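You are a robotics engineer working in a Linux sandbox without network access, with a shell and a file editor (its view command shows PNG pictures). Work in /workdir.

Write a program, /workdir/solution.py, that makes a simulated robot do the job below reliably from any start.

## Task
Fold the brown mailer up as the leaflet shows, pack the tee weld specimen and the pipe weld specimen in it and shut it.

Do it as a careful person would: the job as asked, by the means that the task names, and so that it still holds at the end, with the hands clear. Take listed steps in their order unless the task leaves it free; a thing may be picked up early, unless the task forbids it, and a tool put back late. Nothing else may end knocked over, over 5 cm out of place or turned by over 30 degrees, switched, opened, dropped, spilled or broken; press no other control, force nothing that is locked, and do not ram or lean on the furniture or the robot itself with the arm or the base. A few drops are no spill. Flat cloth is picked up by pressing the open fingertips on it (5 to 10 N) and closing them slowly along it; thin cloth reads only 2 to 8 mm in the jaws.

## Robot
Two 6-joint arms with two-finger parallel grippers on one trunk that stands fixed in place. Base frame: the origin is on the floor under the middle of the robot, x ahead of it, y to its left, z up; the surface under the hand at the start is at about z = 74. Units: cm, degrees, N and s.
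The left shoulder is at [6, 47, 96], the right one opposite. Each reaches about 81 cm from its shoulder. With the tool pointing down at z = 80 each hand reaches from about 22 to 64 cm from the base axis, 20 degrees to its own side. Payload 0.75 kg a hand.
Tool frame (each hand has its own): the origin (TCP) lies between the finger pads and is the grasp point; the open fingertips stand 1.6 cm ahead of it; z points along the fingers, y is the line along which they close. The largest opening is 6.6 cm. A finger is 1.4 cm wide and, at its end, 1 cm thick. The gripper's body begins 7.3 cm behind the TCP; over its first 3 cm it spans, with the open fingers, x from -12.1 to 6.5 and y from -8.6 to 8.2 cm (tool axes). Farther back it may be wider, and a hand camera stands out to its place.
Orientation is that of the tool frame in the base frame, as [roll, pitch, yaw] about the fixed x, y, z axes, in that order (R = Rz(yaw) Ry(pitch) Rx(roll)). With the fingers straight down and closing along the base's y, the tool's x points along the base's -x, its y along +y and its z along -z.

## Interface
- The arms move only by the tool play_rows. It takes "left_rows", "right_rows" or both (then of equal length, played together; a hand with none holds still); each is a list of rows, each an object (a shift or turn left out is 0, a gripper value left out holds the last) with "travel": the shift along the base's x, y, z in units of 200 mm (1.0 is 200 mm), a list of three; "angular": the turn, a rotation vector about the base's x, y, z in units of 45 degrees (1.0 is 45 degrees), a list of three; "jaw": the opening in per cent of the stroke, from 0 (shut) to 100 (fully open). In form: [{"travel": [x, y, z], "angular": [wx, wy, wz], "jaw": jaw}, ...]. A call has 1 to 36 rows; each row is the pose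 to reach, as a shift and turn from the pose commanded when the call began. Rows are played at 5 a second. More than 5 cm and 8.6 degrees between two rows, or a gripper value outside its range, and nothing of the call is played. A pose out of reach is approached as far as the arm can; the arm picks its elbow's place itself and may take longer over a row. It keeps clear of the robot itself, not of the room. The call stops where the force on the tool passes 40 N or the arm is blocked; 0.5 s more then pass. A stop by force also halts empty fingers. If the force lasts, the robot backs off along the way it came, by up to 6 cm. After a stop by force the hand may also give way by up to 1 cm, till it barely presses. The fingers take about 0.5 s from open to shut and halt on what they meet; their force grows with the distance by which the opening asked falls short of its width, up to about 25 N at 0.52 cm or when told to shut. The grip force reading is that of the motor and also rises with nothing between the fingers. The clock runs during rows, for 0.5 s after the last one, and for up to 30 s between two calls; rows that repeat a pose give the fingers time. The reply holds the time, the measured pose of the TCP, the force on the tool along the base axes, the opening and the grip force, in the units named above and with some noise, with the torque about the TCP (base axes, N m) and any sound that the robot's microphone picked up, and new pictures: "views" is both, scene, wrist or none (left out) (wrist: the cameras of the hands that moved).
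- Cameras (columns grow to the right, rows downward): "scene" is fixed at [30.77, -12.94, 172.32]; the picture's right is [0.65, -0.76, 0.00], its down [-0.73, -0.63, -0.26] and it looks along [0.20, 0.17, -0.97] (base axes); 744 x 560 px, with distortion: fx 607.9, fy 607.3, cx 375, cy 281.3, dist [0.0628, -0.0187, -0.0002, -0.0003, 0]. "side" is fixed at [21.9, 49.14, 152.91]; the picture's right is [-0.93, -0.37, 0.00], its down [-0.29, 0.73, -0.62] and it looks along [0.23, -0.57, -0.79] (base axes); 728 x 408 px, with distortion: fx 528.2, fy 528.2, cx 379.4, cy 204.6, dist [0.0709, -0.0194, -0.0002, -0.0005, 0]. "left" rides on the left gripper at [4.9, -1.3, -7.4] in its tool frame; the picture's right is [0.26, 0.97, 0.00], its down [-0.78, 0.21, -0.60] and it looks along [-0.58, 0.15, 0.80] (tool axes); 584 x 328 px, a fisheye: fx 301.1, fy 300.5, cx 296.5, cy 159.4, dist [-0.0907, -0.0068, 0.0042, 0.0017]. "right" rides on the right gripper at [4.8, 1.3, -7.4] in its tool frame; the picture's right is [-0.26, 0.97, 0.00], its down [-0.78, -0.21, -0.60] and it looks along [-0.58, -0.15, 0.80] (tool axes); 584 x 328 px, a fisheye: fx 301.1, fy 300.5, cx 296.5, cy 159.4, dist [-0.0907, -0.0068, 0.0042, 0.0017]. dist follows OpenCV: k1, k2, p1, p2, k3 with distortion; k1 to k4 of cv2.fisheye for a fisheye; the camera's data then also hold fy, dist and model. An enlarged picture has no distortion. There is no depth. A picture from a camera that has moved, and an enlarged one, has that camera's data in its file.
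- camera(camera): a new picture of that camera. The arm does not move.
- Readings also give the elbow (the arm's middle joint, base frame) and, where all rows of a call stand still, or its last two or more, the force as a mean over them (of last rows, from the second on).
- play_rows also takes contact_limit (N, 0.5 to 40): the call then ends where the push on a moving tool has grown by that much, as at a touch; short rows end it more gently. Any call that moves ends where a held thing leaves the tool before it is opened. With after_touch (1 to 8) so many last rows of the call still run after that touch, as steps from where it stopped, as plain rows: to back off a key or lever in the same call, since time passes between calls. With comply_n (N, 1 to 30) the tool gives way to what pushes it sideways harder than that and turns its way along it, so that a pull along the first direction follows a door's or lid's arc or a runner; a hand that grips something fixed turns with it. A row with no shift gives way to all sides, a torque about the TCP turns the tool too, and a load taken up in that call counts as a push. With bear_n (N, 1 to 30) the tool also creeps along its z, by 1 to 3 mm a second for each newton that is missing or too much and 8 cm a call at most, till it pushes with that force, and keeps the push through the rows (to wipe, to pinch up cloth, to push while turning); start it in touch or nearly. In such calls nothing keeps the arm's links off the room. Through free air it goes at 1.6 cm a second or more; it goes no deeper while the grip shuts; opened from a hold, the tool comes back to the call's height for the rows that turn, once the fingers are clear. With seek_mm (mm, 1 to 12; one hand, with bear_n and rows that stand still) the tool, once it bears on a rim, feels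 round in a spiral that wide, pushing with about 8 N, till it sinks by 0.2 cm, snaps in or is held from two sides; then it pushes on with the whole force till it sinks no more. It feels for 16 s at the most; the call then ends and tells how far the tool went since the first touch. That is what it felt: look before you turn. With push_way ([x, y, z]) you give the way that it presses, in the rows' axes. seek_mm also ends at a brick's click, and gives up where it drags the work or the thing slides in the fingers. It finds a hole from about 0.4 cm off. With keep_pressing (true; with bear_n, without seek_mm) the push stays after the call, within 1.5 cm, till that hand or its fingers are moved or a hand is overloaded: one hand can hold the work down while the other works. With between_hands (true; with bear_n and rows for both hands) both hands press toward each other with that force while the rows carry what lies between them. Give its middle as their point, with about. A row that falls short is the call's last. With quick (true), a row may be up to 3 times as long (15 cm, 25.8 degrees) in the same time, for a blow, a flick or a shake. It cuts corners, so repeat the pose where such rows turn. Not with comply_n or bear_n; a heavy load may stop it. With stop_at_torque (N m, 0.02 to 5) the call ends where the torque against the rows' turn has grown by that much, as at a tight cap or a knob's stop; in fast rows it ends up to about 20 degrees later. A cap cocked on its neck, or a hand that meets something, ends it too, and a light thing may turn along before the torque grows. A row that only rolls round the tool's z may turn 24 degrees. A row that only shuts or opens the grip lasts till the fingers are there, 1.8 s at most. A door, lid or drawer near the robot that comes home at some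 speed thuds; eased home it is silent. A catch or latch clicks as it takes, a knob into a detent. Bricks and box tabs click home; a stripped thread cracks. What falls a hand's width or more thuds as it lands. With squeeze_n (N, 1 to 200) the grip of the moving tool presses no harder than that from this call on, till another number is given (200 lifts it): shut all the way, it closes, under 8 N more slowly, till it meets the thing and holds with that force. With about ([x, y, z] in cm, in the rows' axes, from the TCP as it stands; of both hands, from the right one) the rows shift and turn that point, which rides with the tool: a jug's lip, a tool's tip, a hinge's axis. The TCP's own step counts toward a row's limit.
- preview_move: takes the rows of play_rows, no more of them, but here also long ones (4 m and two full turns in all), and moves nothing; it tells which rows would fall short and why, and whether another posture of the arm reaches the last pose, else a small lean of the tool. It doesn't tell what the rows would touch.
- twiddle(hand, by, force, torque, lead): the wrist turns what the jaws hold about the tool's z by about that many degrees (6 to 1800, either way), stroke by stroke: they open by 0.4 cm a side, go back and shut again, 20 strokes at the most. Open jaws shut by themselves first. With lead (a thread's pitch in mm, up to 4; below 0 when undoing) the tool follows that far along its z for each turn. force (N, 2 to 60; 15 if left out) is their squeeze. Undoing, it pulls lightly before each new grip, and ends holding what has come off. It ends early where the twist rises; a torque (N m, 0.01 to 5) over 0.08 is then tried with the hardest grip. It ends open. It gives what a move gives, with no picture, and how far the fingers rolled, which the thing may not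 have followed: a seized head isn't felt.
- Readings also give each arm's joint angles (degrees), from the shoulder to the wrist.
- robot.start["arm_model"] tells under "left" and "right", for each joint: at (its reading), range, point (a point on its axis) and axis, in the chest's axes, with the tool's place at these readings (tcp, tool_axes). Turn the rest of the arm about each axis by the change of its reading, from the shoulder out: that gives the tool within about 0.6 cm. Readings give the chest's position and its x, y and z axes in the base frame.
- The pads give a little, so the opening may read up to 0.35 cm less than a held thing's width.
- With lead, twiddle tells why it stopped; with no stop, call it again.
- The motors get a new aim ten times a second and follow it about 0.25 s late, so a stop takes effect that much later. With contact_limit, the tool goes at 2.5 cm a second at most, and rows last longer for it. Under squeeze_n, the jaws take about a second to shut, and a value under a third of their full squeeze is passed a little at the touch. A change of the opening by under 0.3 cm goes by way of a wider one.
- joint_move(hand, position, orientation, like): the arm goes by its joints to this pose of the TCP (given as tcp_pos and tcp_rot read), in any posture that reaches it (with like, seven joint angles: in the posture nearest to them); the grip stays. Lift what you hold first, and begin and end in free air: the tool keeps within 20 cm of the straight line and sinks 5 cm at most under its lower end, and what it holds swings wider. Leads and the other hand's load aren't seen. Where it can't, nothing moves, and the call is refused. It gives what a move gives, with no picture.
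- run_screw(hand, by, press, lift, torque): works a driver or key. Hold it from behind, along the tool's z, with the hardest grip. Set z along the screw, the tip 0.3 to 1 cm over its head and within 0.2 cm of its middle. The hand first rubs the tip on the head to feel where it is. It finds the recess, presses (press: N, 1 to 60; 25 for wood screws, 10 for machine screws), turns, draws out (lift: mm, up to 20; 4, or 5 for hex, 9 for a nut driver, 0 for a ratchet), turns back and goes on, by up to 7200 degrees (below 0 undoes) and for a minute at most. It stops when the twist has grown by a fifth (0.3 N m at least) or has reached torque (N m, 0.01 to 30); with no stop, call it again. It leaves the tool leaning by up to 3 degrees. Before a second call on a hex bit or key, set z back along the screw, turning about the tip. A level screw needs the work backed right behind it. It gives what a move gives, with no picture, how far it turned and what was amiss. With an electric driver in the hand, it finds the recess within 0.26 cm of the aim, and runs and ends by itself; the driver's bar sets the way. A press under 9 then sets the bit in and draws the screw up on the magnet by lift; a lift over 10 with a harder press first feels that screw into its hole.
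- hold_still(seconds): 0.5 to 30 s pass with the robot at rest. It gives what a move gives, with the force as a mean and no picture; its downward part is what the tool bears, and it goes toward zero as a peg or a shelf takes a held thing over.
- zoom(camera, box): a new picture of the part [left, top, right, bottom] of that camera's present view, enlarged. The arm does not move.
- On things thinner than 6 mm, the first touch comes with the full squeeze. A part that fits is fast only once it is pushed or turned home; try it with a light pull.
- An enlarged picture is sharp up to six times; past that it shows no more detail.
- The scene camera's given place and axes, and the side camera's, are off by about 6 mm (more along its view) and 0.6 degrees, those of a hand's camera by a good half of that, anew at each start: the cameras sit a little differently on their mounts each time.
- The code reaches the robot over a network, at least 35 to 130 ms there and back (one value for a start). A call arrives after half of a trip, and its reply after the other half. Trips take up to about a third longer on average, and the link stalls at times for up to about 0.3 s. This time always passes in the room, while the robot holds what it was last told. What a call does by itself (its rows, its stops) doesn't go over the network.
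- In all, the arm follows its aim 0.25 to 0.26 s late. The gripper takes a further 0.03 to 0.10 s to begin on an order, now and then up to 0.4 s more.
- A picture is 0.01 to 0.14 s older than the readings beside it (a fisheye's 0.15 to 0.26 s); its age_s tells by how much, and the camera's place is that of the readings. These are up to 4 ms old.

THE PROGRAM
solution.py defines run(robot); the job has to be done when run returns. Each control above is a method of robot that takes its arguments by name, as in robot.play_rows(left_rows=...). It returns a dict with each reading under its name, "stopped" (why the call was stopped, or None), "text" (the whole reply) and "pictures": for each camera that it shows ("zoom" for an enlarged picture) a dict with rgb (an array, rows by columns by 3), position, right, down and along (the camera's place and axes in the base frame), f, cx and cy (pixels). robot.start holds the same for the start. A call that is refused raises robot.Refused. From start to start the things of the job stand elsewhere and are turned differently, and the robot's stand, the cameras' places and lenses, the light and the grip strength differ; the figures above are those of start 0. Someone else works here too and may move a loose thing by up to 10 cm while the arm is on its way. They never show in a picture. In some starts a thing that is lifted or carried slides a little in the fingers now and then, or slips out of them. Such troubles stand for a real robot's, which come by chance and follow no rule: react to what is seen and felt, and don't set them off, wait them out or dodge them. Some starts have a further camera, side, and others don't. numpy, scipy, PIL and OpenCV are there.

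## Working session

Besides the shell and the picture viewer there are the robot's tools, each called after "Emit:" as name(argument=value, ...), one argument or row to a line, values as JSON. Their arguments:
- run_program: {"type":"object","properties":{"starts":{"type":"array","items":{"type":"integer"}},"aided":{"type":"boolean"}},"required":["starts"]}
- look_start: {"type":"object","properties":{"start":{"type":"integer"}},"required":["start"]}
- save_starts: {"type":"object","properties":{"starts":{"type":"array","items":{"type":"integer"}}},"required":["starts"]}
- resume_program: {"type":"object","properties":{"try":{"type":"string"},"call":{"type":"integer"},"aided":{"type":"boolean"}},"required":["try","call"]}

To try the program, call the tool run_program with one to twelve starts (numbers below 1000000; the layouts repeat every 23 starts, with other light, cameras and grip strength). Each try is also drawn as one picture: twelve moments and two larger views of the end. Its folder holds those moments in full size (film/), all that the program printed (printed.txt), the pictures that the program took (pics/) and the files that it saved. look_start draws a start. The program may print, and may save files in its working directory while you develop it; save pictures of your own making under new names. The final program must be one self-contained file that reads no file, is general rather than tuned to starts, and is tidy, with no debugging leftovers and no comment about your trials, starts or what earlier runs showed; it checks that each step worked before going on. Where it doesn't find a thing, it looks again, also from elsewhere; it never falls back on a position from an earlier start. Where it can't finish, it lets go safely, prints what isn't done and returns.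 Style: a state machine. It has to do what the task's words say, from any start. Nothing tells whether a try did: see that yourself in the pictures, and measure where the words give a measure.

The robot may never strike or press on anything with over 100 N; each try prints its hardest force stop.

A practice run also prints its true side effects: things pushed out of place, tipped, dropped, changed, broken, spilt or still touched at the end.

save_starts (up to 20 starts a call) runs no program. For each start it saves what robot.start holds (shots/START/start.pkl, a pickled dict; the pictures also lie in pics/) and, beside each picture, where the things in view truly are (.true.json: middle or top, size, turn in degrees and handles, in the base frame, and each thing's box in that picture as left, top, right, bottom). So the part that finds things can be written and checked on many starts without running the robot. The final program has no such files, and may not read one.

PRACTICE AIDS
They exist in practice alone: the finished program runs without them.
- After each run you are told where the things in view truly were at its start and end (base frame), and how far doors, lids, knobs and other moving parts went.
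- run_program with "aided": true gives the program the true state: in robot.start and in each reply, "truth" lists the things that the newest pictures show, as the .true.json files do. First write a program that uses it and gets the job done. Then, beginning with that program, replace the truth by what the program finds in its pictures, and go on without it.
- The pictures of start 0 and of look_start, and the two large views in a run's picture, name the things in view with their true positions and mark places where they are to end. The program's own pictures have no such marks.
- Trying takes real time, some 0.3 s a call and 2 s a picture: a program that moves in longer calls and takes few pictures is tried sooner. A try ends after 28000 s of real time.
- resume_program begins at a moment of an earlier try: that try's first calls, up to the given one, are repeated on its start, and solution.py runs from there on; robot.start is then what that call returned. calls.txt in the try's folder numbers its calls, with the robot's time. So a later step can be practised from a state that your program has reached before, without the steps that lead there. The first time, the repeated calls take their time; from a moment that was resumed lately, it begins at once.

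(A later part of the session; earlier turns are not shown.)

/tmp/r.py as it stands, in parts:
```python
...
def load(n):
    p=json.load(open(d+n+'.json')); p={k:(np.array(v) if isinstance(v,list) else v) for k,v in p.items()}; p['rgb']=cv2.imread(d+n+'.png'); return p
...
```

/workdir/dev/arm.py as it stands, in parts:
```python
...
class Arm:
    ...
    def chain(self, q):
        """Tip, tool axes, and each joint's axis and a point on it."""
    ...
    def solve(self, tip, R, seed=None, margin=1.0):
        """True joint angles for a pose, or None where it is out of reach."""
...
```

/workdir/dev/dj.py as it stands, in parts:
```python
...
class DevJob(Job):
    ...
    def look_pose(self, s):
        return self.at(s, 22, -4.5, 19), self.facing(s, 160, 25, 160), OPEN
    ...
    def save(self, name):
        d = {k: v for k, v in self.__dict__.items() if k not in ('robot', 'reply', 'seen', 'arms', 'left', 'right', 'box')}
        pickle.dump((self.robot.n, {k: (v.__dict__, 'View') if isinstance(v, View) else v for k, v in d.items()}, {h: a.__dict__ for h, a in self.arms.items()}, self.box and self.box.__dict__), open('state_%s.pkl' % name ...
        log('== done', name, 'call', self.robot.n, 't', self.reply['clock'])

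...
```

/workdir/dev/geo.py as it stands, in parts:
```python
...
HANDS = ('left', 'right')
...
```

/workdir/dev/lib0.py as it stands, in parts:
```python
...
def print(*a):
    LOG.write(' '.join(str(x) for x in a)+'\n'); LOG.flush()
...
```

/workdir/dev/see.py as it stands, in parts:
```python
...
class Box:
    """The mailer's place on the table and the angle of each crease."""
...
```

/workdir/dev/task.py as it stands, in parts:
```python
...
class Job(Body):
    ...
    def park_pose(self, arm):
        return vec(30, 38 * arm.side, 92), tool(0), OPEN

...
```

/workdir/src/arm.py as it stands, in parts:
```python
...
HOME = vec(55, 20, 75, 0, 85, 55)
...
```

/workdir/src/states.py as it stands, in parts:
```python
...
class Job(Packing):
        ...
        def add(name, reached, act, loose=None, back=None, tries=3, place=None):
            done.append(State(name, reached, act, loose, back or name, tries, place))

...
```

```bash
cd /workdir; cat src/pack.py src/states.py dev/over.py dev/mk2.py
```

```text
# ---------------------------------------------------------------- handling the specimens

SPECIMENS = ('tee', 'pipe')
LEAN = 16


class Packing(Folds):

    def __init__(self, robot):
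        super().__init__(robot)
        self.table = None
        self.items = {}

    def in_box(self, name):
        x, y, _ = np.abs(self.box.local(self.items[name].place))
        return x < 8 and y < 4.5

    def grip_for(self, item):
        """The best way to take a specimen: the arm, its pose, its tilt and the width to be held."""
        others = [other.place + Z for other in self.items.values() if other.name != item.name]
        leaflet = self.table.leaflet[gaps(self.table.leaflet, [item.place]) < 22]
        leaflet = [p + vec(0.5 * h - 3.5, 0, h) for p in leaflet[::3] for h in (2, 8, 14)]
        for arm in sorted(self.arms.values(), key=lambda arm: arm.side * (self.box.y - item.y)):
            points, ways = np.vstack([self.obstacles(arm), *others, *leaflet]), []
            for tilt in (LEAN, 0, -16, 32, -32, 42):
                for point, spin, width in item.grips():
                    R = tool(spin, tilt, spin + 180)
                    tip = point + (0.1 + clearance(R, 0)) * Z + 0.5 * R[:, 2] * (1, 1, 0)
                    qs = [arm.solve(tip + h * Z, R, HOME, 6) for h in (0, 9)]
                    if all(q is not None and q[4] > 20 for q in qs):
                        room = min(room_around(tip + h * Z, R, OPEN, points) for h in (0, 4.5, 9))
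                        merit = 40 * min(room, 2) - abs(tilt - LEAN) - 2 * width - 0.1 * abs(qs[0][5] + 120 * arm.side)
                        ways.append((merit, arm, tip, R, tilt, width))
            if ways:
                return max(ways, key=lambda way: way[0])[1:]
        raise Trouble('the %s specimen is out of reach' % item.name)

    def pick(self, name):
        """Takes a specimen off the table, after a look at it from close by."""
        for _ in range(3):
            item = self.items[name]
            arm, tip, R, tilt, width = self.grip_for(item)
            self.travel({arm: (tip + 9 * Z, R, OPEN)})
            self.wait(0.7)
            seen = self.items[name] = self.close_look(arm, item)
            if np.linalg.norm(seen.place - item.place) < 1.5 and abs(wrap(seen.yaw - item.yaw)) < 12:
                break
        else:
            raise Trouble('the %s specimen does not stay where it was seen' % name)
        turn = rot(Z, wrap(seen.yaw - item.yaw))
        tip, R = seen.place + turn @ (tip - item.place), turn @ R
        self.go(arm, (tip + 3 * Z, R), speed=10)
        self.settle(arm)
        self.go(arm, (tip,), speed=5)
        self.go(arm, (None, None, 0), speed=8, hold=3, squeeze_n=200)
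        if not width - 0.7 < arm.gap < width + 0.9:
            raise Trouble('the %s specimen is not in the fingers' % name)
        self.go(arm, (tip + 3 * Z,), speed=6, carrying=True)
        return arm, tip, R, tilt

    def stow(self, name):
        """Sets a specimen down at the nearest free spot that is in easy reach."""
        arm, tip, R, _ = self.pick(name)
        item, spots = self.items[name], self.table.bare
        reach = gaps(spots, arm.points[1:2])
        room = np.minimum(gaps(spots, self.table.in_use(self.box)) - 7, gaps(spots, self.table.leaflet) - 12)
        room = np.minimum(room, gaps(spots, self.table.barred) - 4)
        room = np.minimum(room, gaps(spots, [other.place for other in self.items.values() if other is not item]) - 10)
        cost = 10 * np.maximum(-room, 0) + 10 * np.maximum(np.abs(reach - 45) - 7, 0) + gaps(spots, [item.place])
        for spot in spots[np.argsort(cost)[:40]]:
            for yaw in (0, 30, -30, 60, -60):
                there = spot + rot(Z, yaw) @ (tip - item.place), rot(Z, yaw) @ R
                if all(arm.solve(there[0] + h * Z, there[1], margin=6) is not None for h in (0, 8)):
                    self.go(arm, (there[0] + 3 * Z, there[1]), (there[0] + 0.2 * Z,), speed=8, carrying=True)
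                    self.items[name] = Item(name, *spot[:2], item.yaw + yaw)
                    self.go(arm, (None, None, OPEN), speed=6, hold=1)
                    self.rise(arm, by=8)
                    self.travel({arm: self.park_pose(arm)})
                    return
        self.go(arm, (tip,), speed=6)
        raise Trouble('there is no spot for the %s specimen' % name)

    def pack(self, name):
        """Lays a specimen on the mailer's floor, beside the other one."""
        arm, _, _, tilt = self.pick(name)
        packed = [self.box.local(self.items[other].place)[0] for other in SPECIMENS if other != name and self.in_box(other)]
        s = -np.sign(packed[0]) if packed else -arm.side
        R = self.box.R @ tool(270, LEAN, 90)
        tip = self.at(s, 3.2, 0.2, CARD + 0.2 + clearance(R, 0) + 2.3 * sind(abs(LEAN - tilt)))
        self.go(arm, (arm.aim[0] + 4.5 * Z,), speed=8, carrying=True)
        self.travel({arm: (tip + self.way(0, -1.5, 7.5), R)}, carrying=True)
        self.settle(arm)
        self.go(arm, (tip + self.way(0, -0.5, 3),), (tip,), speed=6, carrying=True)
        self.items[name] = Item(name, *tip[:2])
        self.go(arm, (None, None, min(arm.gap + 1.2, OPEN)), speed=4, hold=2)
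        self.go(arm, (tip + self.way(0, -2, 9),), speed=10)


# ---------------------------------------------------------------- the state machine

State = namedtuple('State', 'name reached act loose back tries place')


class Job(Packing):

    def angle(self, name):
        return self.box.angles[name]

    def locked(self, s):
        outer, top, inner = (self.angle(name) for name in sided(s, 'outer', 'top', 'inner'))
        return outer > 80 and top + inner > 160

    def in_the_way(self):
        """The specimens that lie where the work is done, or almost out of reach."""
        used = self.table.in_use(self.box)
        return [name for name, item in self.items.items() if gaps([item.place], used)[0] < 5
                or gaps([item.place], [arm.points[1] for arm in self.arms.values()])[0] > 55]

    def survey(self):
        for arm in self.arms.values():
            self.go(arm, self.park_pose(arm))
        view = colours(View(self.picture('scene')))
        view.position, view.axes = self.scene.position, self.scene.axes
        self.find_items(SPECIMENS)
        self.table = Table(view, self.box)

    def clear(self):
        self.stow(self.in_the_way()[0])

    def fold_ears(self, s):
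        self.hold_wall(-s, -2.6)
        for name in sided(s, 'fear', 'bear'):
            if self.angle(name) < 76:
                self.fold_ear(s, name)
        self.leave_wall(-s, -2.6)

    def start_side(self, s):
        self.hold_wall(-s, 5.5)
        self.raise_side(s)
        self.lower_side(s)
        self.leave_wall(-s, 5.5)

    def lock_side(self, s):
        self.hold_wall(-s, 5.5)
        if not self.locked(-s) or self.angle('back') < 85:
            self.straighten_back(s)
        if sum(self.angle(name) for name in sided(s, 'top', 'inner')) > 50:
            self.roll_side(s, self.catch_side(s))
        else:
            self.raise_side(s)
            self.roll_side(s)
        self.leave_wall(-s, 5.5)

    def states(self):
        """Each state: its goal, what is done to reach it, the creases that this moves, and the state to go back to."""
        angle, done = self.angle, []

        def add(name, reached, act, loose=None, back=None, tries=3, place=None):
            done.append(State(name, reached, act, loose, back or name, tries, place))

        add('calibrating', lambda: self.scene is not None, self.calibrate)
        add('finding the specimens', lambda: self.table is not None, self.survey)
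        add('making room', lambda: not self.in_the_way(), self.clear, tries=6)
        add('squaring the blank', lambda: angle('back') > 15 or self.box.near(self.table.flat, 1.5, 2.5, 5),
            lambda: self.drag(self.table.flat), [], tries=8)
        add('raising a wing', lambda: angle('wingR') > 35 or angle('back') > 33, self.peel_wing, ['wingR'],
            'making room', 6)
        add('lifting the lid', lambda: angle('back') > 33, self.lift_lid, ['back', 'wingR'], 'making room', 4)
        add('raising the front wall', lambda: angle('front') > 45, lambda: self.raise_front(self.table.work),
            ['front', 'back'], 'lifting the lid', 4)
        add('folding the front wall', lambda: angle('front') > 76, self.set_front, ['front'], place=3.5)
        add('folding the back wall', lambda: angle('back') > 75, self.set_back, ['back'], place=3.5)
        for s, side in ((1, 'right'), (-1, 'left')):
            ears = sided(s, 'fear', 'bear')
            add('folding the %s ears' % side, lambda ears=ears: min(map(angle, ears)) >= 76, partial(self.fold_ears, s),
                ears, place=3.5)
        add('raising the left side', lambda: angle('outerL') > 28, partial(self.start_side, -1), ['outerL'], place=3.5)
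        for s, side in ((1, 'right'), (-1, 'left')):
            add('locking the %s side' % side, partial(self.locked, s), partial(self.lock_side, s),
                sided(s, 'outer', 'inner'), tries=4, place=3.5)
        for name in SPECIMENS:
            add('packing the %s specimen' % name, partial(self.in_box, name), partial(self.pack, name), [], tries=6, place=3.5)
        for s, side in ((1, 'right'), (-1, 'left')):
            wing = sided(s, 'wing')
            add('folding the %s wing' % side, lambda wing=wing: angle(wing[0]) > 80, partial(self.fold_wing, s), wing, place=3.5)
        add('folding the tuck flap', lambda: angle('tuck') > 33, self.fold_tuck, ['tuck'], place=2.0)
        add('shutting the lid', lambda: angle('lid') + angle('back') > 170, self.shut_lid, ['lid', 'tuck'], tries=5, place=3.5)
        return done

    def attempt(self, state):
        """Acts once and then looks at what has come of it."""
        before, troubled = copy.deepcopy(self.box), False
        try:
            state.act()
        except (Trouble, self.robot.Refused):
            troubled = True
            self.withdraw()
        if state.loose is not None or (troubled and self.box):
            self.look(state.loose or [], self.alternatives(before))
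        for s in (1, -1):
            if self.locked(s) if self.box else False:
                self.firm.update(sided(s, 'outer', 'fear', 'bear'))
        if self.table and (state.name.startswith('packing') or (troubled and self.angle('back') < 33)):
            self.find_items([name for name in SPECIMENS if name in state.name or 'packing' not in state.name])

    def alternatives(self, before):
        """What the mailer may be like if the last step has not gone as expected."""
        halfway = {name: (self.angle(name) + before.angles[name]) / 2 for name in CREASES}
        return [before.toward(self.box, f).bent(angles) for f in (0, 0.25, 0.5, 0.75, 1)
                for angles in (before.angles, halfway, self.box.angles)]

    def work(self):
        """Runs the states in turn."""
        states = self.states()
        names, tries, i = [state.name for state in states], Counter(), 0
        while i < len(states):
            state = states[i]
            self.to_do = names[i:]
            if state.reached():
                i += 1
                continue
            if state.place and self.angle('lid') < 15 and not self.box.near(self.table.work, state.place, 3.5, 8) \
                    and tries['sliding'] < 8:
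                state = State('sliding', None, partial(self.slide, self.table.work), [], state.name, 8, None)
            tries[state.name] += 1
            if tries[state.name] > state.tries:
                raise Trouble('it did not work in %d tries' % state.tries)
            self.attempt(state)
            if not (state.reached and state.reached()):
                i = names.index(state.back)


def run(robot):
    job = Job(robot)
    try:
        job.work()
    except (Trouble, robot.Refused) as trouble:
        job.withdraw()
        print('Stopped: %s. Not done: %s.' % (trouble, ', '.join(job.to_do)))


import pickle, traceback, sys, time, base64, zlib
np.set_printoptions(precision=2, suppress=True, linewidth=190)
LOG = open('log.txt', 'w')
def log(*a):
    LOG.write(' '.join(str(x) for x in a).replace('np.float64', '') + '\n'); LOG.flush()
SHORT = {'front wall': 'front', 'back wall': 'back', 'lid': 'lid', 'tuck flap': 'tuck'}
for _n, _s in (('right', 'R'), ('left', 'L')):
    SHORT.update({_n + ' front ear': 'fear' + _s, _n + ' back ear': 'bear' + _s, _n + ' lid wing': 'wing' + _s,
                  _n + ' outer wall': 'outer' + _s, _n + ' wall top': 'top' + _s, _n + ' inner wall': 'inner' + _s})
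def truth(reply):
    out = {}
    for t in reply.get('truth', []):
        n = t['name'].replace('brown mailer', '').strip()
        if t['name'] == 'brown mailer': out['box'] = (*t['centre'], t['yaw'], t['tilt'])
        elif n in SHORT and 'now' in t: out[SHORT[n]] = t['now']
        elif 'specimen' in n: out[n.split()[0]] = (*t['centre'], t['yaw'], t['tilt'])
    return out
LATEST = {}; TAG = ['']; MOCKED = lambda: 'MOCK' in globals()
SKIP = {'play', 'follow', 'move', 'go', 'f', 'take', 'wait', 'sweep', 'travel', 'rise', '<dictcomp>', '<listcomp>', '<lambda>'}
def caller():
    f = sys._getframe(2); via = ''
    while f.f_code.co_name in SKIP:
        via = f.f_code.co_name if f.f_code.co_name in ('wait', 'sweep', 'travel', 'rise') else via
        f = f.f_back
    return f.f_code.co_name + ('.' + via if via else '')
class Spy:
    def __init__(self, robot): self.r = robot; self.n = 0; self.start = robot.start; self.Refused = robot.Refused; self.shown = {}; self.pending = None; LATEST.update(truth(robot.start))
    def __getattr__(self, k):
        def f(**a):
            try: out = getattr(self.r, k)(**a)
            except self.Refused as e:
                log('!! refused', k, str(e)[:200]); raise
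            self.n += 1; LATEST.update(truth(out)); self.clock = out.get('clock', 0)
            if out.get('stopped') or 'out of reach' in out.get('text', ''): log('!! #%d' % self.n, str(out.get('stopped'))[:90], [l[:90] for l in out['text'].split('\n') if 'reach' in l])
            for l in out.get('text', '').split('\n'):
                if not MOCKED() and any(w in l.lower() for w in ('click', 'thud', 'heard')): log('   sound #%d' % self.n, l[:100])
            return out
        return f
    def changes(self):
        o = ''
        for k, v in LATEST.items():
            old = self.shown.get(k)
            if isinstance(v, tuple):
                if old is None or np.abs((vec(*v) - old) * (5, 5, 5, 0.7, 0.7)).max() > 1.2: o += ' %s(%.1f %.1f %.1f %.0f %.0f)' % (k, *v); self.shown[k] = v
            elif abs(v - (old or 0)) > 1.5: o += ' %s=%.0f' % (k, v); self.shown[k] = v
        return o
class Stop(Exception): pass
class DevJob(Job):
    gauge = None
    def note(self, arms):
        name = caller()
        if not self.box or name == 'settle': return
        o = '%s #%d t%.0f ' % (name, self.robot.n, self.reply['clock'])
        for arm in arms:
            o += '%s%s e%s g%.1f ' % (arm.name[0], self.box.local(arm.pose()[0]).round(1), (arm.error() @ self.box.R).round(1), arm.gap)
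        log(' ', re.sub(r' +', ' ', o).replace('[ ', '[').replace(' ]', ']') + '|' + self.robot.changes())
    def play(self, steps, **k):
        if MOCKED() and self.box: MOCK.boxes[MOCK.n + 1] = copy.deepcopy(self.box)
        try: return super().play(steps, **k)
        finally: self.note(steps)
    def to_gauge(self, t):
        g = self.gauge; p = g[0] @ vec(*t[:3]) + g[1]
        return p[0], p[1], t[3] + g[2]
    def calibrate(self):
        super().calibrate()
        if 'box' in LATEST:
            t = LATEST['box']; d = self.box.yaw - t[3]; D = rot(Z, d)
            self.gauge = (D, self.box.origin - D @ vec(t[0], t[1], 74), d)
        log('cal', [a.offset.round(1) for a in self.arms.values()], self.box.origin, round(self.box.yaw, 1), LATEST.get('box'))
    def survey(self):
        super().survey()
        if MOCKED(): self.table = Table(colours(View(self.robot.start['pictures']['scene'])), self.box); self.table.bare = table_grid(1.0, (28, 60), (-50, 50)).reshape(-1, 3); self.table.barred = []; self.table.flat.y = self.table.work.y = -6 if self.box.yaw < -150 else 0
        log('table flat', self.table.flat.origin, 'leaflet', len(self.table.leaflet), self.table.leaflet[:, 0].min(initial=99), 'in way', self.in_the_way())
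    def grip_for(self, item):
        out = super().grip_for(item); log('   grip', item.name, out[0].name, 'tilt', out[3], 'width', out[4])
        if MOCKED(): MOCK.width = out[4]
        return out
    def keep(self, kind, views, **more):
        def lean(v): return {k: x for k, x in v.__dict__.items() if k not in ('light', 'brown')}
        t = {k: self.to_gauge(v) + (v[2], v[4]) if isinstance(v, tuple) and self.gauge else v for k, v in LATEST.items()}
        pickle.dump(dict(views=[lean(v) for v in views], truth=t, box=self.box and self.box.__dict__, **more), open('%s%03d.pkl' % (kind, self.robot.n), 'wb'))
    def look(self, loose=(), others=()):
        if MOCKED(): MOCK.box = copy.deepcopy(self.box)
        global see_box
        real, rec = see_box, []
        def spy(views, guesses, loose, firm):
            out = (copy.deepcopy(guesses[0]), 1.0) if MOCKED() else real(views, guesses, loose, firm); rec.append(round(float(out[1]), 2))
            if len(rec) % 2 and not MOCKED(): self.keep('look', views, guesses=[g.__dict__ for g in guesses], loose=loose, firm=firm)
            return out
        see_box = spy
        try: super().look(loose, others)
        finally: see_box = real
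        b = self.box; o = 'LOOK #%d q%s (%.1f %.1f %.0f) ' % (self.robot.n, rec, b.x, b.y, b.yaw) + ' '.join('%s=%.0f' % (k, b.angles[k]) for k in loose)
        if self.gauge and not MOCKED():
            t = self.to_gauge(LATEST['box']); e = vec(b.x - t[0], b.y - t[1], wrap(b.yaw - t[2]))
            o += ' | err' + (' %s' % e if np.abs(e * (1, 1, 0.2)).max() > 0.25 else '') + ''.join(' %s%+.0f' % (k, b.angles[k] - LATEST.get(k, 0)) for k in CREASES if abs(b.angles[k] - LATEST.get(k, 0)) > (12 if k[:3] in ('top', 'inn') else 4.5))
        log(o)
    if TRUE_ITEMS:
        def find_items(self, names):
            if not MOCKED():
                views = [self.overhead(vec(50, y, TABLE), 27) for y in (-24, 24)]
                v = colours(View(self.picture('scene'))); v.position, v.axes = self.scene.position, self.scene.axes
                self.keep('items', views + [v])
            for n in names:
                if not (MOCKED() and n in self.items): self.items[n] = Item(n, *self.to_gauge(LATEST[n]))
        def close_look(self, arm, item):
            if MOCKED(): return item
            self.keep('close', [Shot(arm, self.picture(arm.name)).view], name=item.name)
            return Item(item.name, *self.to_gauge(LATEST[item.name]))
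    else:
        def find_items(self, names):
            super().find_items(names); log('ITEMS #%d' % self.robot.n, *[self.item_error(self.items[n]) for n in names])
        def close_look(self, arm, item):
            seen = super().close_look(arm, item); log('CLOSE #%d' % self.robot.n, self.item_error(seen)); return seen
        def item_error(self, i):
            t = self.to_gauge(LATEST[i.name]) if self.gauge else (0, 0, 0)
            return '%s(%.1f %.1f %.0f) err(%.1f %.1f %.0f)' % (i.name, i.x, i.y, i.yaw, i.x - t[0], i.y - t[1], wrap(i.yaw - t[2]) if i.name == 'tee' else 0)
    def attempt(self, state):
        if STOP and state.name.startswith(STOP): raise Stop()
        TAG[0] = state.name; self.save(state.name)
        log('>>', state.name, '#%d t%.0f' % (self.robot.n, self.reply['clock']))
        def act():
            try: state.act()
            except (Trouble, self.robot.Refused) as e:
                log('!! trouble:', str(e)[:100], '@', [f.name for f in traceback.extract_tb(sys.exc_info()[2]) if f.name not in SKIP][1:]); raise
        super().attempt(state._replace(act=act))
        if state.reached and not state.reached(): log('!! not reached:', state.name)
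    def save(self, name):
        def pack(v):
            if isinstance(v, (View, Box, Arm, Item, Table)): return ('OBJ', type(v).__name__, {k: pack(x) for k, x in v.__dict__.items() if k not in ('rgb', 'light', 'brown')})
            return {k: pack(x) for k, x in v.items()} if type(v) is dict else v
        d = {k: pack(v) for k, v in self.__dict__.items() if k not in ('robot', 'reply', 'left', 'right')}
        pickle.dump((self.robot.n, name, d), open('state%03d.pkl' % self.robot.n, 'wb'))
    def states(self):
        states = super().states()
        if self.__dict__.get('begin'):
            i = [s.name for s in states].index(self.begin)
            states = [s._replace(reached=lambda: True) if k < i and i > 7 else s for k, s in enumerate(states)]
        return states
def unpack(v):
    if isinstance(v, tuple) and len(v) == 3 and isinstance(v[0], str) and v[0] == 'OBJ':
        o = object.__new__(globals()[v[1]]); o.__dict__ = unpack(v[2]); return o
    return {k: unpack(x) for k, x in v.items()} if type(v) is dict else v

def run(robot):
    robot = Spy(robot)
    try:
        if RESUME:
            robot.n, name, d = pickle.loads(zlib.decompress(base64.b64decode(RESUME)))
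            job = DevJob.__new__(DevJob); job.__dict__.update(unpack(d)); job.robot = robot; job.reply = dict(clock=0)
            job.left, job.right = job.arms['left'], job.arms['right']; job.begin = name if name != 'sliding' else job.to_do[0]
            if MOCKED():
                for h, a in job.arms.items(): a.offset = a.offset * 0; a.aim_q = a.solve(*a.aim); MOCK.q[h] = a.aim_q; MOCK.cmd[h] = a.order = a.aim; MOCK.jaw[h] = a.jaw
                MOCK.n = robot.n
        else:
            job = DevJob(robot)
        job.work(); log('== DONE t%.0f' % job.reply['clock'], {k: LATEST.get(k) for k in ('lid', 'tuck', 'front', 'back')})
    except Stop:
        log('== stop t%.0f' % job.reply['clock'])
    except (Trouble, robot.Refused) as e:
        log('== GAVE UP', e, job.to_do[0]); job.withdraw()
    except Exception:
        log('== CRASH', traceback.format_exc()[-900:])
"""mk2.py [final] [true] [stop=STATE] [resume=RUNDIR:CALL] -> solution.py"""
import sys,glob,base64,zlib,ast,os
os.chdir('/workdir'); o=dict((a.split('=',1)+[1])[:2] for a in sys.argv[1:])
s=''.join(open(f'src/{p}.py').read() for p in 'geo arm see cali room fit items hands folds pack states'.split())
if 'final' not in o:
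    res=''
    if 'resume' in o:
        r,n=o['resume'].split(':'); d=sorted(glob.glob(f'runs/{r}'))[0]; res=base64.b64encode(zlib.compress(open(f'{d}/state{int(n):03d}.pkl','rb').read())).decode()
    s+=f'\n\nRESUME={res!r}\nSTOP={o.get("stop","")!r}\nTRUE_ITEMS={"true" in o}\n'+open('dev/over.py').read()
ast.parse(s); open('solution.py','w').write(s)
```

```bash
cd /workdir; ls runs | tail -20; for s in 24 35 38 36; do echo "--- $s"; grep -v '^  [a-z]' runs/056_start$s/log.txt | head -14 | cut -c1-220; done
```

```text
050_start14
051_start14
052_start14
053_start14
054_start14
055_start0
055_start19
055_start22
056_start24
056_start25
056_start26
056_start28
056_start31
056_start32
056_start33
056_start35
056_start36
056_start38
056_start41
056_start45
--- 24
>> calibrating #0 t0
cal [array([ 2. ,  0.9, -0.7, -5.2, -0.6,  4.4]), array([-1.3,  0.3, -0.2,  2.4,  1.5,  1.7])] [26.56 -8.92 74.  ] -60.3 (26.6, -9.0, 74.1, -60.0, 0)
>> finding the specimens #69 t98
table flat [29.5  6.  74. ] leaflet 162 57.0 in way ['tee', 'pipe']
>> making room #75 t108
   grip tee right tilt 16 width 0.8
!! not reached: making room
>> making room #88 t132
   grip pipe left tilt 16 width 4.2
>> squaring the blank #101 t163
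!! #103 None ['left hand out of reach, approached as far as the arm can: row 4 (row 4: the arm would meet']
!! trouble: a pose was out of reach @ ['drag', 'press']
LOOK #112 q[0.61] (26.7 -9.0 -60)  | err
!! not reached: squaring the blank
--- 35
>> calibrating #0 t0
cal [array([-0.1,  0. ,  0.1,  2.2, -3.7, -0.2]), array([-0.2,  0.3, -0. , -2. , -0.9, -3.1])] [29.56  0.46 74.  ] -61.5 (28.7, 0.8, 74.1, -61.0, 0)
>> finding the specimens #69 t98
table flat [32.  0. 74.] leaflet 200 62.0 in way ['pipe']
>> making room #75 t106
   grip pipe left tilt 16 width 4.2
>> squaring the blank #88 t136
!! #92 None ['left hand out of reach, approached as far as the arm can: row 2 (row 2: the arm would meet']
!! trouble: a pose was out of reach @ ['drag', 'press']
LOOK #101 q[0.62] (29.6 0.5 -62)  | err
!! not reached: squaring the blank
>> squaring the blank #104 t153
!! #110 None ['left hand out of reach, approached as far as the arm can: row 2 (row 2: the arm would meet']
!! trouble: a pose was out of reach @ ['drag', 'press']
--- 38
>> calibrating #0 t0
cal [array([ 0.7,  0.4, -0.2, -2.7,  0.3,  0.6]), array([-0.4,  0.5, -0.4,  1.2,  0.1, -0.1])] [29.52  0.01 74.  ] -124.6 (29.4, -0.1, 74.1, -125.0, 0)
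>> finding the specimens #69 t98
table flat [30.5  0.  74. ] leaflet 194 61.0 in way ['tee']
>> making room #75 t107
   grip tee right tilt 16 width 0.8
>> squaring the blank #88 t128
!! #94 None ['right hand out of reach, approached as far as the arm can: row 2 (row 2: the arm would mee']
!! trouble: a pose was out of reach @ ['drag', 'press']
LOOK #103 q[0.63] (29.5 0.0 -125)  | err
!! not reached: squaring the blank
>> squaring the blank #106 t148
!! #113 None ['right hand out of reach, approached as far as the arm can: row 2 (row 2: the arm would mee']
!! trouble: a pose was out of reach @ ['drag', 'press']
--- 36
>> calibrating #0 t0
cal [array([ 0.8,  0.4, -0.3, -3.9,  0.7,  0.3]), array([-0.5,  0.3, -0.3,  3. , -0.8,  1.5])] [ 28.73 -13.95  74.  ] -95.3 (28.5, -14.4, 74.1, -96.0, 0)
>> finding the specimens #69 t101
table flat [33.  0. 74.] leaflet 189 64.0 in way ['pipe']
>> making room #75 t109
   grip pipe left tilt 16 width 4.2
>> squaring the blank #90 t142
!! #97 stopped in row 5 (right hand): the force on the tool passed its limit at 46 N (the reading []
!! trouble: stopped in row 5 (right hand): the force on the tool passed its limit at 46 N (the readings are from @ ['drag', 'press']
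LOOK #106 q[0.7] (28.8 -14.0 -95)  | err
!! not reached: squaring the blank
>> squaring the blank #109 t165
!! #114 stopped in row 5 (right hand): the force on the tool passed its limit at 40 N (the reading []
!! trouble: stopped in row 5 (right hand): the force on the tool passed its limit at 40 N (the readings are from @ ['drag', 'press']
```

```bash
cd /workdir; grep -n "drag\|press" runs/056_start36/log.txt | head -12 | cut -c1-220; echo; grep -n "drag\|press" runs/056_start25/log.txt | head -12 | cut -c1-220; echo; tail -22 runs/056_start31/log.txt | cut -c1-250; ls runs/056_start31 runs/056_start31/film
```

```text
19:  drag #91 t146 l[-14.1 -0. 10.] e[-0.1 -0. 0.] g0.0 r[14.1 0.2 10.2] e[0.1 0.2 0.2] g0.0 |
20:  press #92 t147 l[-13.9 -0. 1.1] e[0.1 -0. -0.] g0.0 r[13.8 0.2 1.3] e[-0.2 0.2 0.2] g0.0 |
22:  press #99 t156 l[-14.3 -0. 0.2] e[-0. 0. 0.1] g0.0 r[14.2 0. 0.2] e[-0.1 0. 0.] g0.0 |
23:!! trouble: stopped in row 5 (right hand): the force on the tool passed its limit at 46 N (the readings are from @ ['drag', 'press']
30:  drag #110 t173 l[-13.9 0.2 10.2] e[0.1 0.2 0.2] g0.0 r[13.8 0.2 10.1] e[-0.2 0.2 0.1] g0.0 |
31:  press #111 t174 l[-14. 0.2 1.2] e[0. 0.2 0.1] g0.0 r[13.8 0.1 1.4] e[-0.2 0.1 0.3] g0.0 |
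33:  press #116 t180 l[-14. 0.1 0.3] e[-0. 0.1 0.2] g0.0 r[14.2 0.1 0.2] e[-0. 0. 0.] g0.0 |
34:!! trouble: stopped in row 5 (right hand): the force on the tool passed its limit at 40 N (the readings are from @ ['drag', 'press']
41:  drag #127 t197 l[-13.9 -0.2 10.] e[0.1 -0.2 -0.] g0.0 r[13.9 0.1 10.1] e[-0.1 0.1 0.1] g0.0 |
42:  press #128 t198 l[-14. -0.2 1.1] e[-0. -0.2 0.] g0.0 r[13.8 0.2 1.4] e[-0.2 0.2 0.3] g0.0 |
43:  press #133 t205 l[-13.9 0.1 0.1] e[0.1 0.1 0.6] g0.0 r[14.1 -0.1 0.2] e[0.1 -0.1 0.7] g0.0 |
45:  drag #136 t207 l[-14. 0.3 0.5] e[-0. -0. 0.1] g0.0 r[13.8 0.2 0.2] e[-0. 0. 0.] g0.1 | box(28.8 -14.2 74.2 -95 0)

43:  drag #118 t193 l[-14.2 -0.1 10.] e[-0.2 -0.1 -0.] g0.0 r[14. -0.1 10.1] e[0. -0.1 0.1] g0.0 |
44:  press #119 t194 l[-14. 0.1 1.2] e[0. 0.1 0.1] g0.0 r[13.9 0. 1.4] e[-0.1 0. 0.3] g0.0 |
45:  press #123 t199 l[-14.1 -0. 0.3] e[-0.1 -0. 0.8] g0.0 r[13.9 -0.1 0.] e[-0.1 -0.1 0.5] g0.0 |
46:  press #124 t200 r[13.9 -0. 0.] e[-0.1 -0. 0.7] g0.0 |
48:  drag #127 t203 l[-14.8 0.2 0.6] e[0. -0. -0.] g0.0 r[12.9 0.5 0.1] e[-0.1 0. 0.] g0.0 | box(29.8 -5.0 74.1 -89 0)
49:!! trouble: stopped in row 4 (right hand): the force on the tool passed its limit at 40 N (the readings are from @ ['drag']
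56:  drag #138 t221 l[-14.1 0.1 10.] e[-0.1 0.1 0.] g0.0 r[14. -0.1 10.1] e[-0. -0.1 0.1] g0.0 |
57:  press #139 t222 l[-14. 0.1 1.2] e[-0. 0.1 0.1] g0.0 r[13.9 -0.1 1.2] e[-0.1 -0.1 0.1] g0.0 |
58:  press #144 t229 l[-14. 0. 0.3] e[0. 0. 0.8] g0.0 r[14. 0.1 0.] e[0. 0.1 0.5] g0.0 | box(29.9 -5.3 74.1 -89 0)
59:  press #145 t230 r[14. 0.1 0.] e[0. 0.1 0.7] g0.0 |
60:  drag #146 t232 l[-18.2 0.1 0.3] e[0.8 0.2 0.8] g0.0 r[9.8 0.9 0.1] e[0.9 1.6 0.8] g0.0 | box(30.5 -1.2 74.1 -88 0)
61:  drag.rise #147 t234 l[-13.9 0. 9.4] e[0.1 0. -0.1] g0.0 r[14. 0. 9.2] e[-0. 0. -0.1] g0.0 |

  lift_lid #236 t411 r[9.8 17. 2.7] e[-0.1 0. 0.3] g0.2 | wingR=54
  lift_lid.sweep #237 t418 r[11.4 6.8 11.9] e[0.5 0.4 -0.1] g0.2 | box(35.7 -5.3 74.1 -93 0) wingR=-18 back=78 lid=9
  lift_lid.sweep #239 t430 r[11.4 12.2 9.5] e[0.4 -0.1 -0.2] g0.2 | wingR=-4 back=51 lid=2
  lift_lid #240 t431 r[16.9 12.6 9.4] e[-0.1 -0.1 0.1] g2.6 | wingR=4 back=40 lid=1
  lift_lid.rise #241 t433 l[-3. 0.4 8.] e[0.2 0. 0.] g0.0 |
  look.travel #242 t437 r[22. -4.3 19.] e[0. 0. 0.] g6.6 l[-21.9 -4.5 19.2] e[0.1 0.2 0.2] g6.6 |
  look.travel #247 t451 r[24.5 -7.6 21.9] e[0.4 0.2 -1.1] g6.6 l[-23.8 -7.9 23.2] e[0.2 0.3 0.2] g6.6 |
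LOOK #251 q[0.51, 0.51, 0.59] (35.7 -5.5 -92) back=40 wingR=4 | err
>> raising the front wall #251 t452
  raise_front #252 t462 l[-3.9 11.3 8.4] e[0.1 -0.2 0.2] g0.0 |
  raise_front #253 t465 l[-4.2 15.1 1.] e[-0.2 -0. -0.] g0.0 | box(37.1 -5.2 77.5 -92 40)
!! #254 stopped in row 2 (right hand): the arm was blocked (upper arm on something outside); the c []
  raise_front #255 t467 r[25. -6.6 21.8] e[0.1 -0. -0.1] g6.6 |
!! trouble: stopped in row 2 (right hand): the arm was blocked (upper arm on something outside); the commanded p @ ['raise_front']
  withdraw #256 t470 l[-6.1 13.1 11.1] e[-0. 0.1 0.6] g2.0 |
  withdraw #257 t472 r[28.1 -8.1 31.2] e[0.1 0.1 0.1] g6.6 |
  look.travel #258 t477 r[22. -3.7 19.1] e[-0.1 0. 0.1] g6.6 l[-21.9 -5.2 19.8] e[-0. 0.1 0.8] g6.6 |
!! #263 stopped in row 3 (right hand): the arm was blocked; the commanded pose is now the measured []
  look.travel #265 t501 r[24. -6.2 21.8] e[0. 0.1 0.] g6.6 l[-22.9 -7.3 21.6] e[0. 0. 0.] g6.6 |
== GAVE UP stopped in row 3 (right hand): the arm was blocked; the commanded pose is now the measured one raising the front wall
  withdraw #266 t503 l[-26.3 -8.8 30.9] e[-0.1 0.1 0.2] g6.6 |
  withdraw #267 t506 r[27.3 -8. 30.9] e[0. -0.1 0.] g6.6 |
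runs/056_start31:
calls.txt
close078.pkl
close100.pkl
close113.pkl
film.png
items075.pkl
items097.pkl
items203.pkl
log.txt
look094.pkl
look138.pkl
look151.pkl
look164.pkl
look178.pkl
look200.pkl
look227.pkl
look246.pkl
look251.pkl
look262.pkl
printed.txt
solution.py
state000.pkl
state069.pkl
state075.pkl
state097.pkl
state110.pkl
state124.pkl
state138.pkl
state151.pkl
state164.pkl
state178.pkl
state203.pkl
state227.pkl
state251.pklls: cannot access 'runs/056_start31/film': No such file or directory
```

View /workdir/runs/056_start31/film.png

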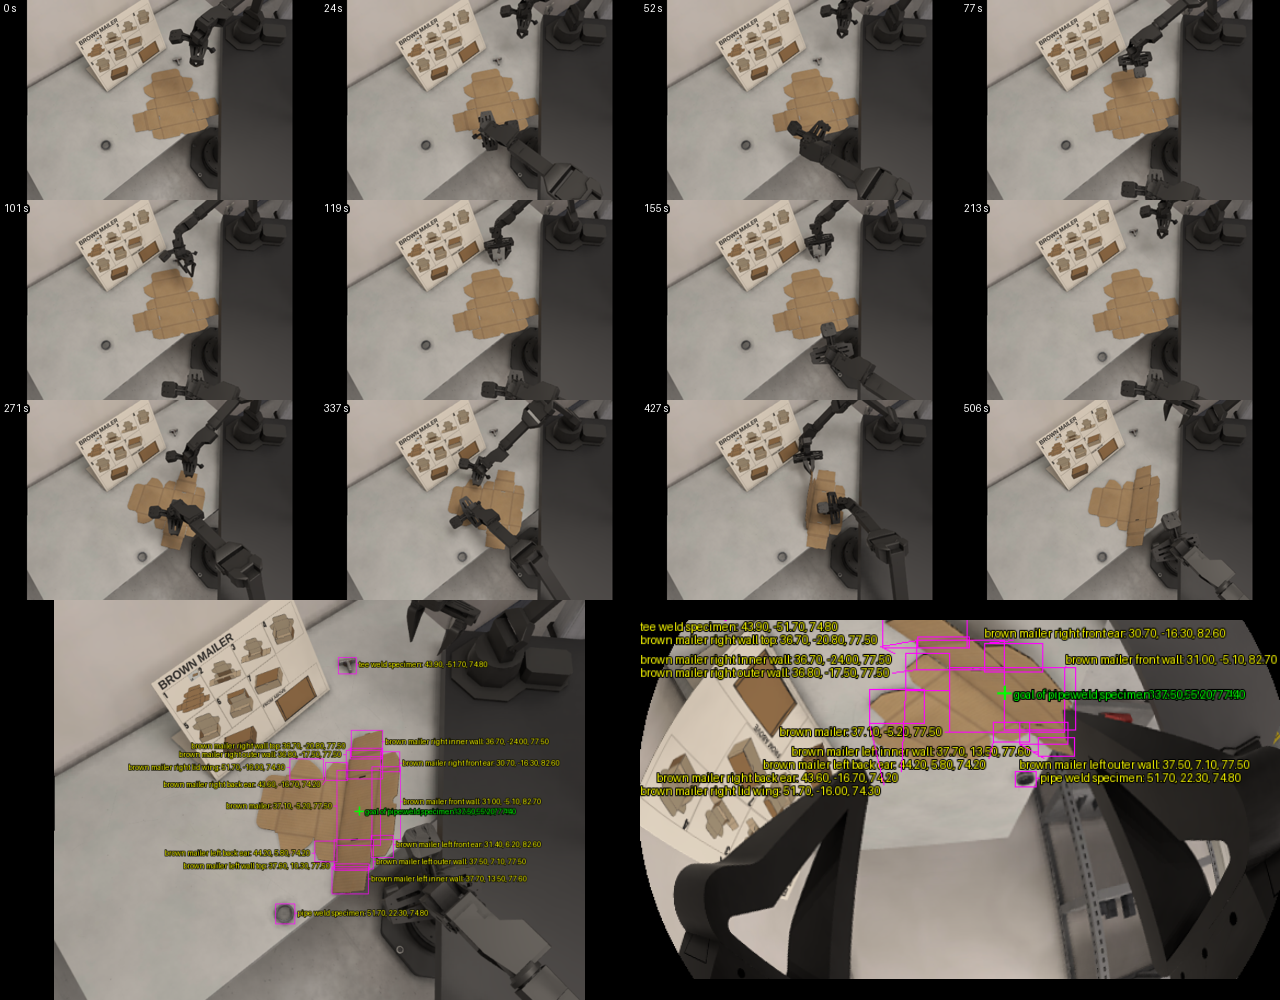

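```bash
cd /workdir; sed -n '250,266p' runs/056_start31/calls.txt | cut -c1-260; ls shots/31 shots/31/pics; grep -n "left_joint\|elbow" -r shots/8/*.txt 2>/dev/null | head
```

```text
250 452.7 s camera
251 452.9 s zoom
252 462.2 s play_rows
253 464.9 s play_rows
254 466.0 s play_rows
255 466.9 s joint_move
256 469.5 s play_rows
257 472.0 s play_rows
258 477.4 s play_rows
259 478.8 s hold_still
260 478.9 s camera
261 479.1 s camera
262 479.3 s zoom
263 498.9 s play_rows
264 499.8 s joint_move
265 500.6 s joint_move
266 503.2 s play_rows
shots/31:
pics
start.pkl

shots/31/pics:
000_left.json
000_left.png
000_left.true.json
000_right.json
000_right.png
000_right.true.json
000_scene.json
000_scene.png
000_scene.true.json
000_side.json
000_side.png
000_side.true.json
```

```bash
cd /workdir; python3 - <<'E'
from PIL import Image
import json
ims=[Image.open(f'shots/31/pics/000_{n}.png').convert('RGB') for n in ('scene','side','right','left')]
W=Image.new('RGB',(744+728,560+328))
W.paste(ims[0],(0,0));W.paste(ims[1],(744,0));W.paste(ims[2],(0,560));W.paste(ims[3],(744,560));W.save('w/a.png')
for n in ('scene','side'):
    j=json.load(open(f'shots/31/pics/000_{n}.json')); print(n,{k:j[k] for k in j if k in('position','along')})
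names=set()
for n in ('scene','side','right','left'):
    t=json.load(open(f'shots/31/pics/000_{n}.true.json'))
    t=t if isinstance(t,list) else t.get('things',t)
    for x in t:
        if 'mailer' not in x['name'] and x['name'] not in names: names.add(x['name']); print(x['name'],x.get('centre'),x.get('size'))
E
```

```text
scene {'position': [40.45, 47.98, 191.07], 'along': [0.0535, -0.433, -0.8998]}
side {'position': [89.99, 78.37, 162.08], 'along': [-0.3885, -0.656, -0.6471]}
tee weld specimen [40.0, -31.9, 74.8] [5.0, 4.2, 1.6]
pipe weld specimen [69.5, 18.9, 74.8] [4.2, 4.2, 1.6]
short square tube offcut [62.2, 87.7, 106.1] [4.0, 4.0, 6.0]
medium square tube offcut [60.1, 95.5, 107.1] [4.0, 4.0, 8.0]
```

View /workdir/w/a.png

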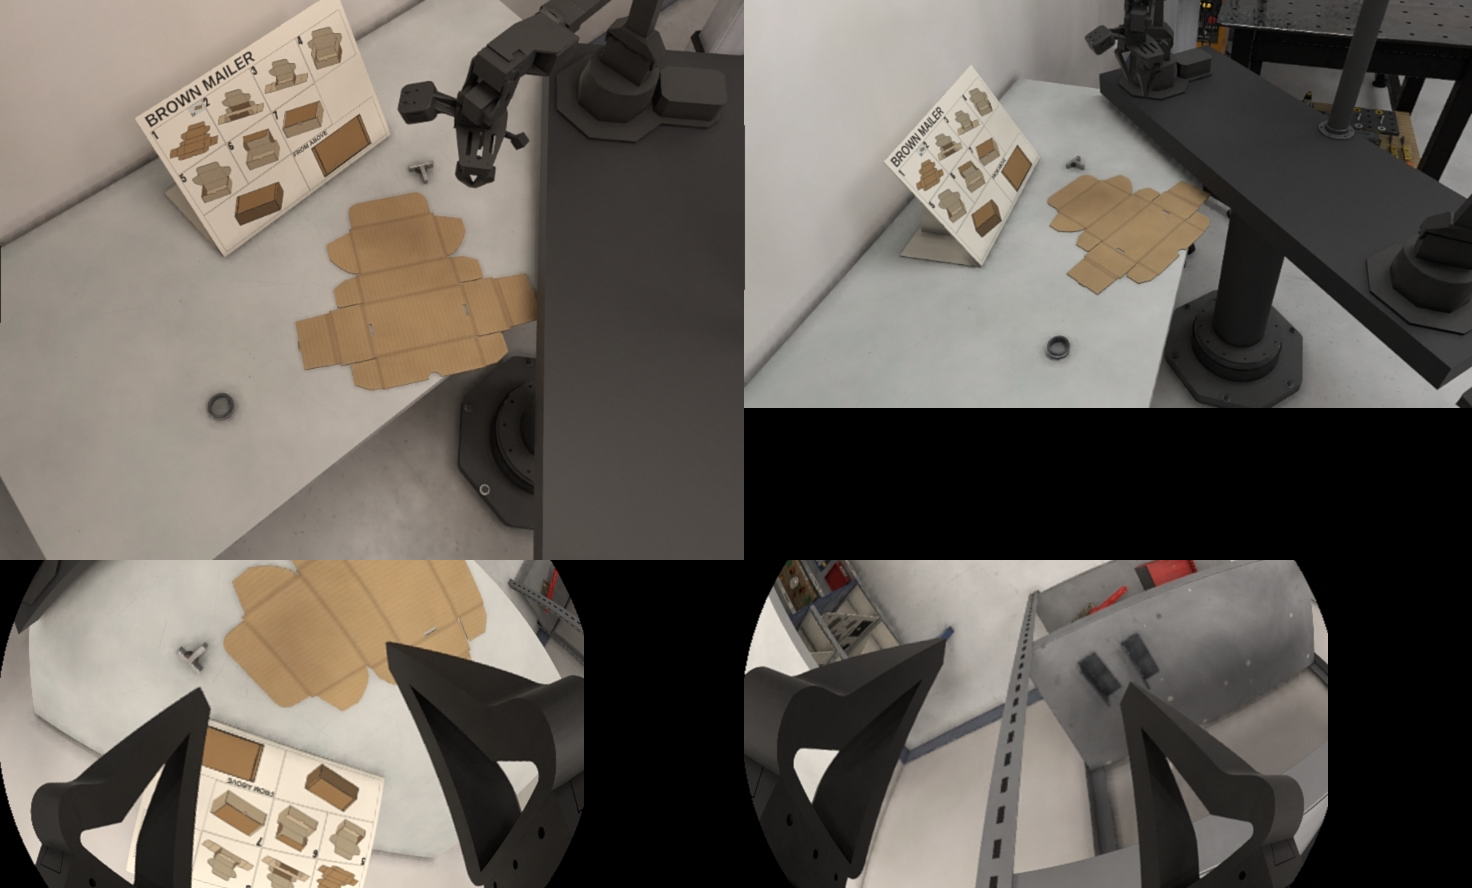

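```bash
cd /workdir; python3 dev/mk2.py true; cat > w/t1.py <<'E'
import pickle,sys
sys.path.insert(0,'/workdir')
src=''.join(open(f'/workdir/src/{p}.py').read() for p in 'geo arm see cali room fit items hands folds pack states'.split())
exec(src)
np.set_printoptions(precision=1,suppress=True,linewidth=180)
st=pickle.load(open('/workdir/shots/31/start.pkl','rb'))
class R: start=st
j=Job(R)
print([ (h,st[h+'_joint angles'],st[h+'_elbow']) for h in HANDS])
print(j.right.low,j.right.high)
for bx,by in ((35.7,-5.5),(32,0),(37,0),(32,-6)):
  j.box=Box(bx,by,-92)
  for w in (0,1):
    tip,Rr,_=j.look_pose(1,w); q=j.right.solve(tip,Rr,HOME); print(bx,by,'look',w,tip,q,j.right.chain(q)[3][2])
for w in range(3):
    tip,Rr,_=j.park_pose(j.right,w); q=j.right.solve(tip,Rr,HOME); print('park',w,tip,q,j.right.chain(q)[3][2])
for s in range(23):
    st=pickle.load(open(f'/workdir/shots/{s}/start.pkl','rb')); print(s,[np.array(st[h+'_joint angles'])[[0,1,3]] for h in HANDS],np.array(st['right_elbow']))
E
python3 w/t1.py
```

```text
[('left', [-38.8, 22.0, 0.0, 69.2, 0.0, 89.9, -38.5], [19.09, 57.54, 121.3]), ('right', [51.7, 14.9, 0.0, 71.1, 0.0, 94.9, 51.5], [14.65, -36.19, 123.65])]
[-175. -104.    2. -175. -105. -175.] [175.  70. 178. 175. 126. 175.]
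35.7 -5.5 look 0 [ 31.2 -27.5  93. ] [ 26.3 -14.8 132.6  23.8  46.2 -57.9] [  4.3 -47.8 126.5]
35.7 -5.5 look 1 [ 27.7 -29.5  97. ] [ 27.7 -30.  137.3  19.1  50.1 -41.8] [ -2.7 -51.6 125. ]
32 0 look 0 [ 27.5 -22.   93. ] [ 41.8 -14.7 132.5  17.6  41.3 -39.4] [  4.6 -48.2 126.5]
32 0 look 1 [ 24. -24.  97.] [ 47.7 -29.  136.7   8.1  45.3 -16.7] [ -0.3 -53.9 125.1]
37 0 look 0 [ 32.5 -22.   93. ] [ 35.1  -7.4 125.2  20.6  43.2 -47.7] [  7.7 -45.8 126.5]
37 0 look 1 [ 29. -24.  97.] [ 38.4 -21.3 130.9  14.1  45.  -29.4] [  1.8 -50.3 126.1]
32 -6 look 0 [ 27.5 -28.   93. ] [ 29.6 -21.8 138.6  22.4  46.  -53.7] [  1.1 -49.8 126.1]
32 -6 look 1 [ 24. -30.  97.] [ 32.4 -38.  142.   16.   51.9 -34.9] [ -5.6 -54.4 123.3]
park 0 [ 30. -38.  92.] [ 20.5 -13.8 129.5   0.   64.4  20.5] [  4.7 -47.5 126.6]
park 1 [ 26. -16. 104.] [57.1  1.8 88.6  0.  89.6 57.1] [  9.7 -41.2 125.8]
park 2 [ 22. -50. 106.] [-10.6 -37.3 119.5  -0.   97.9 -10.7] [ -7.2 -44.5 123.5]
0 [array([51.1, 11.9, 75.2]), array([51.1, 11.7, 79.5])] [ 13.6 -37.6 124.4]
1 [array([61.2, 20.8, 62.8]), array([23. ,  8.5, 84.4])] [ 15.5 -42.8 124.8]
2 [array([54.2, 27.3, 60.9]), array([40.5,  6.7, 80.7])] [ 13.2 -41.1 125.1]
3 [array([53.9, 25.9, 58. ]), array([41.5, 10.7, 82.1])] [ 14.4 -39.5 124.4]
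4 [array([52.2, 17.6, 75.3]), array([41.8, 11.7, 83.6])] [ 14.8 -39.4 124.3]
5 [array([52.1, 17.4, 68.1]), array([51.7, 14.8, 72.4])] [ 14.2 -36.7 123.6]
6 [array([55.3, 33.5, 45.9]), array([49.9,  4. , 82.4])] [ 11.1 -40.7 125.6]
7 [array([60.9, 18.7, 65.7]), array([40.3,  6. , 83.8])] [ 13.1 -41.2 125.3]
8 [array([-38.8,  22. ,  69.9]), array([41.2,  9.8, 87. ])] [ 14.5 -39.7 124.5]
9 [array([64.6, 39.7, 42.2]), array([ 20.1,  -7. , 115.2])] [  8.2 -46.2 126.5]
10 [array([ 30.9,  -2.9, 104.9]), array([55.4, 33.3, 49.7])] [ 18.3 -29.2 117.9]
11 [array([62.9, 30.8, 49.2]), array([31.8, -2. , 98.6])] [  9.9 -44.5 126.2]
12 [array([51.8, 16.1, 80. ]), array([40.9,  8.2, 85.4])] [ 13.6 -40.  124.6]
13 [array([63.3, 33.2, 46.1]), array([  6.6,  -4.2, 104.8])] [  9.6 -46.8 126.5]
14 [array([44.6, 22.8, 74.4]), array([50.6,  8.5, 83.6])] [ 12.4 -39.1 124.8]
15 [array([51.2, 12.8, 72.6]), array([60.7, 17. , 66.3])] [ 13.  -34.6 123. ]
16 [array([40.3,  7.3, 94.8]), array([61. , 20.1, 60.2])] [ 13.8 -33.2 122. ]
17 [array([43.8, 19.8, 78.2]), array([50.7,  9.5, 82. ])] [ 12.7 -38.5 124.6]
18 [array([-36.8,   4.2, 104. ]), array([-49.1,   3.5, 102. ])] [ 11.1 -52.8 125.7]
19 [array([-39.4,  24.3,  76.5]), array([-46.5, -14.1, 122.9])] [  4.7 -45.9 126.7]
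20 [array([44.9, 24. , 72.9]), array([42.3, 14.9, 87.5])] [ 15.8 -38.1 123.3]
21 [array([53.9, 25.7, 69.7]), array([38.7, -0.7, 97.7])] [ 10.3 -43.7 126. ]
22 [array([18.2, 11. , 87.1]), array([52.9, 20.8, 65.1])] [ 15.8 -34.2 122. ]
```

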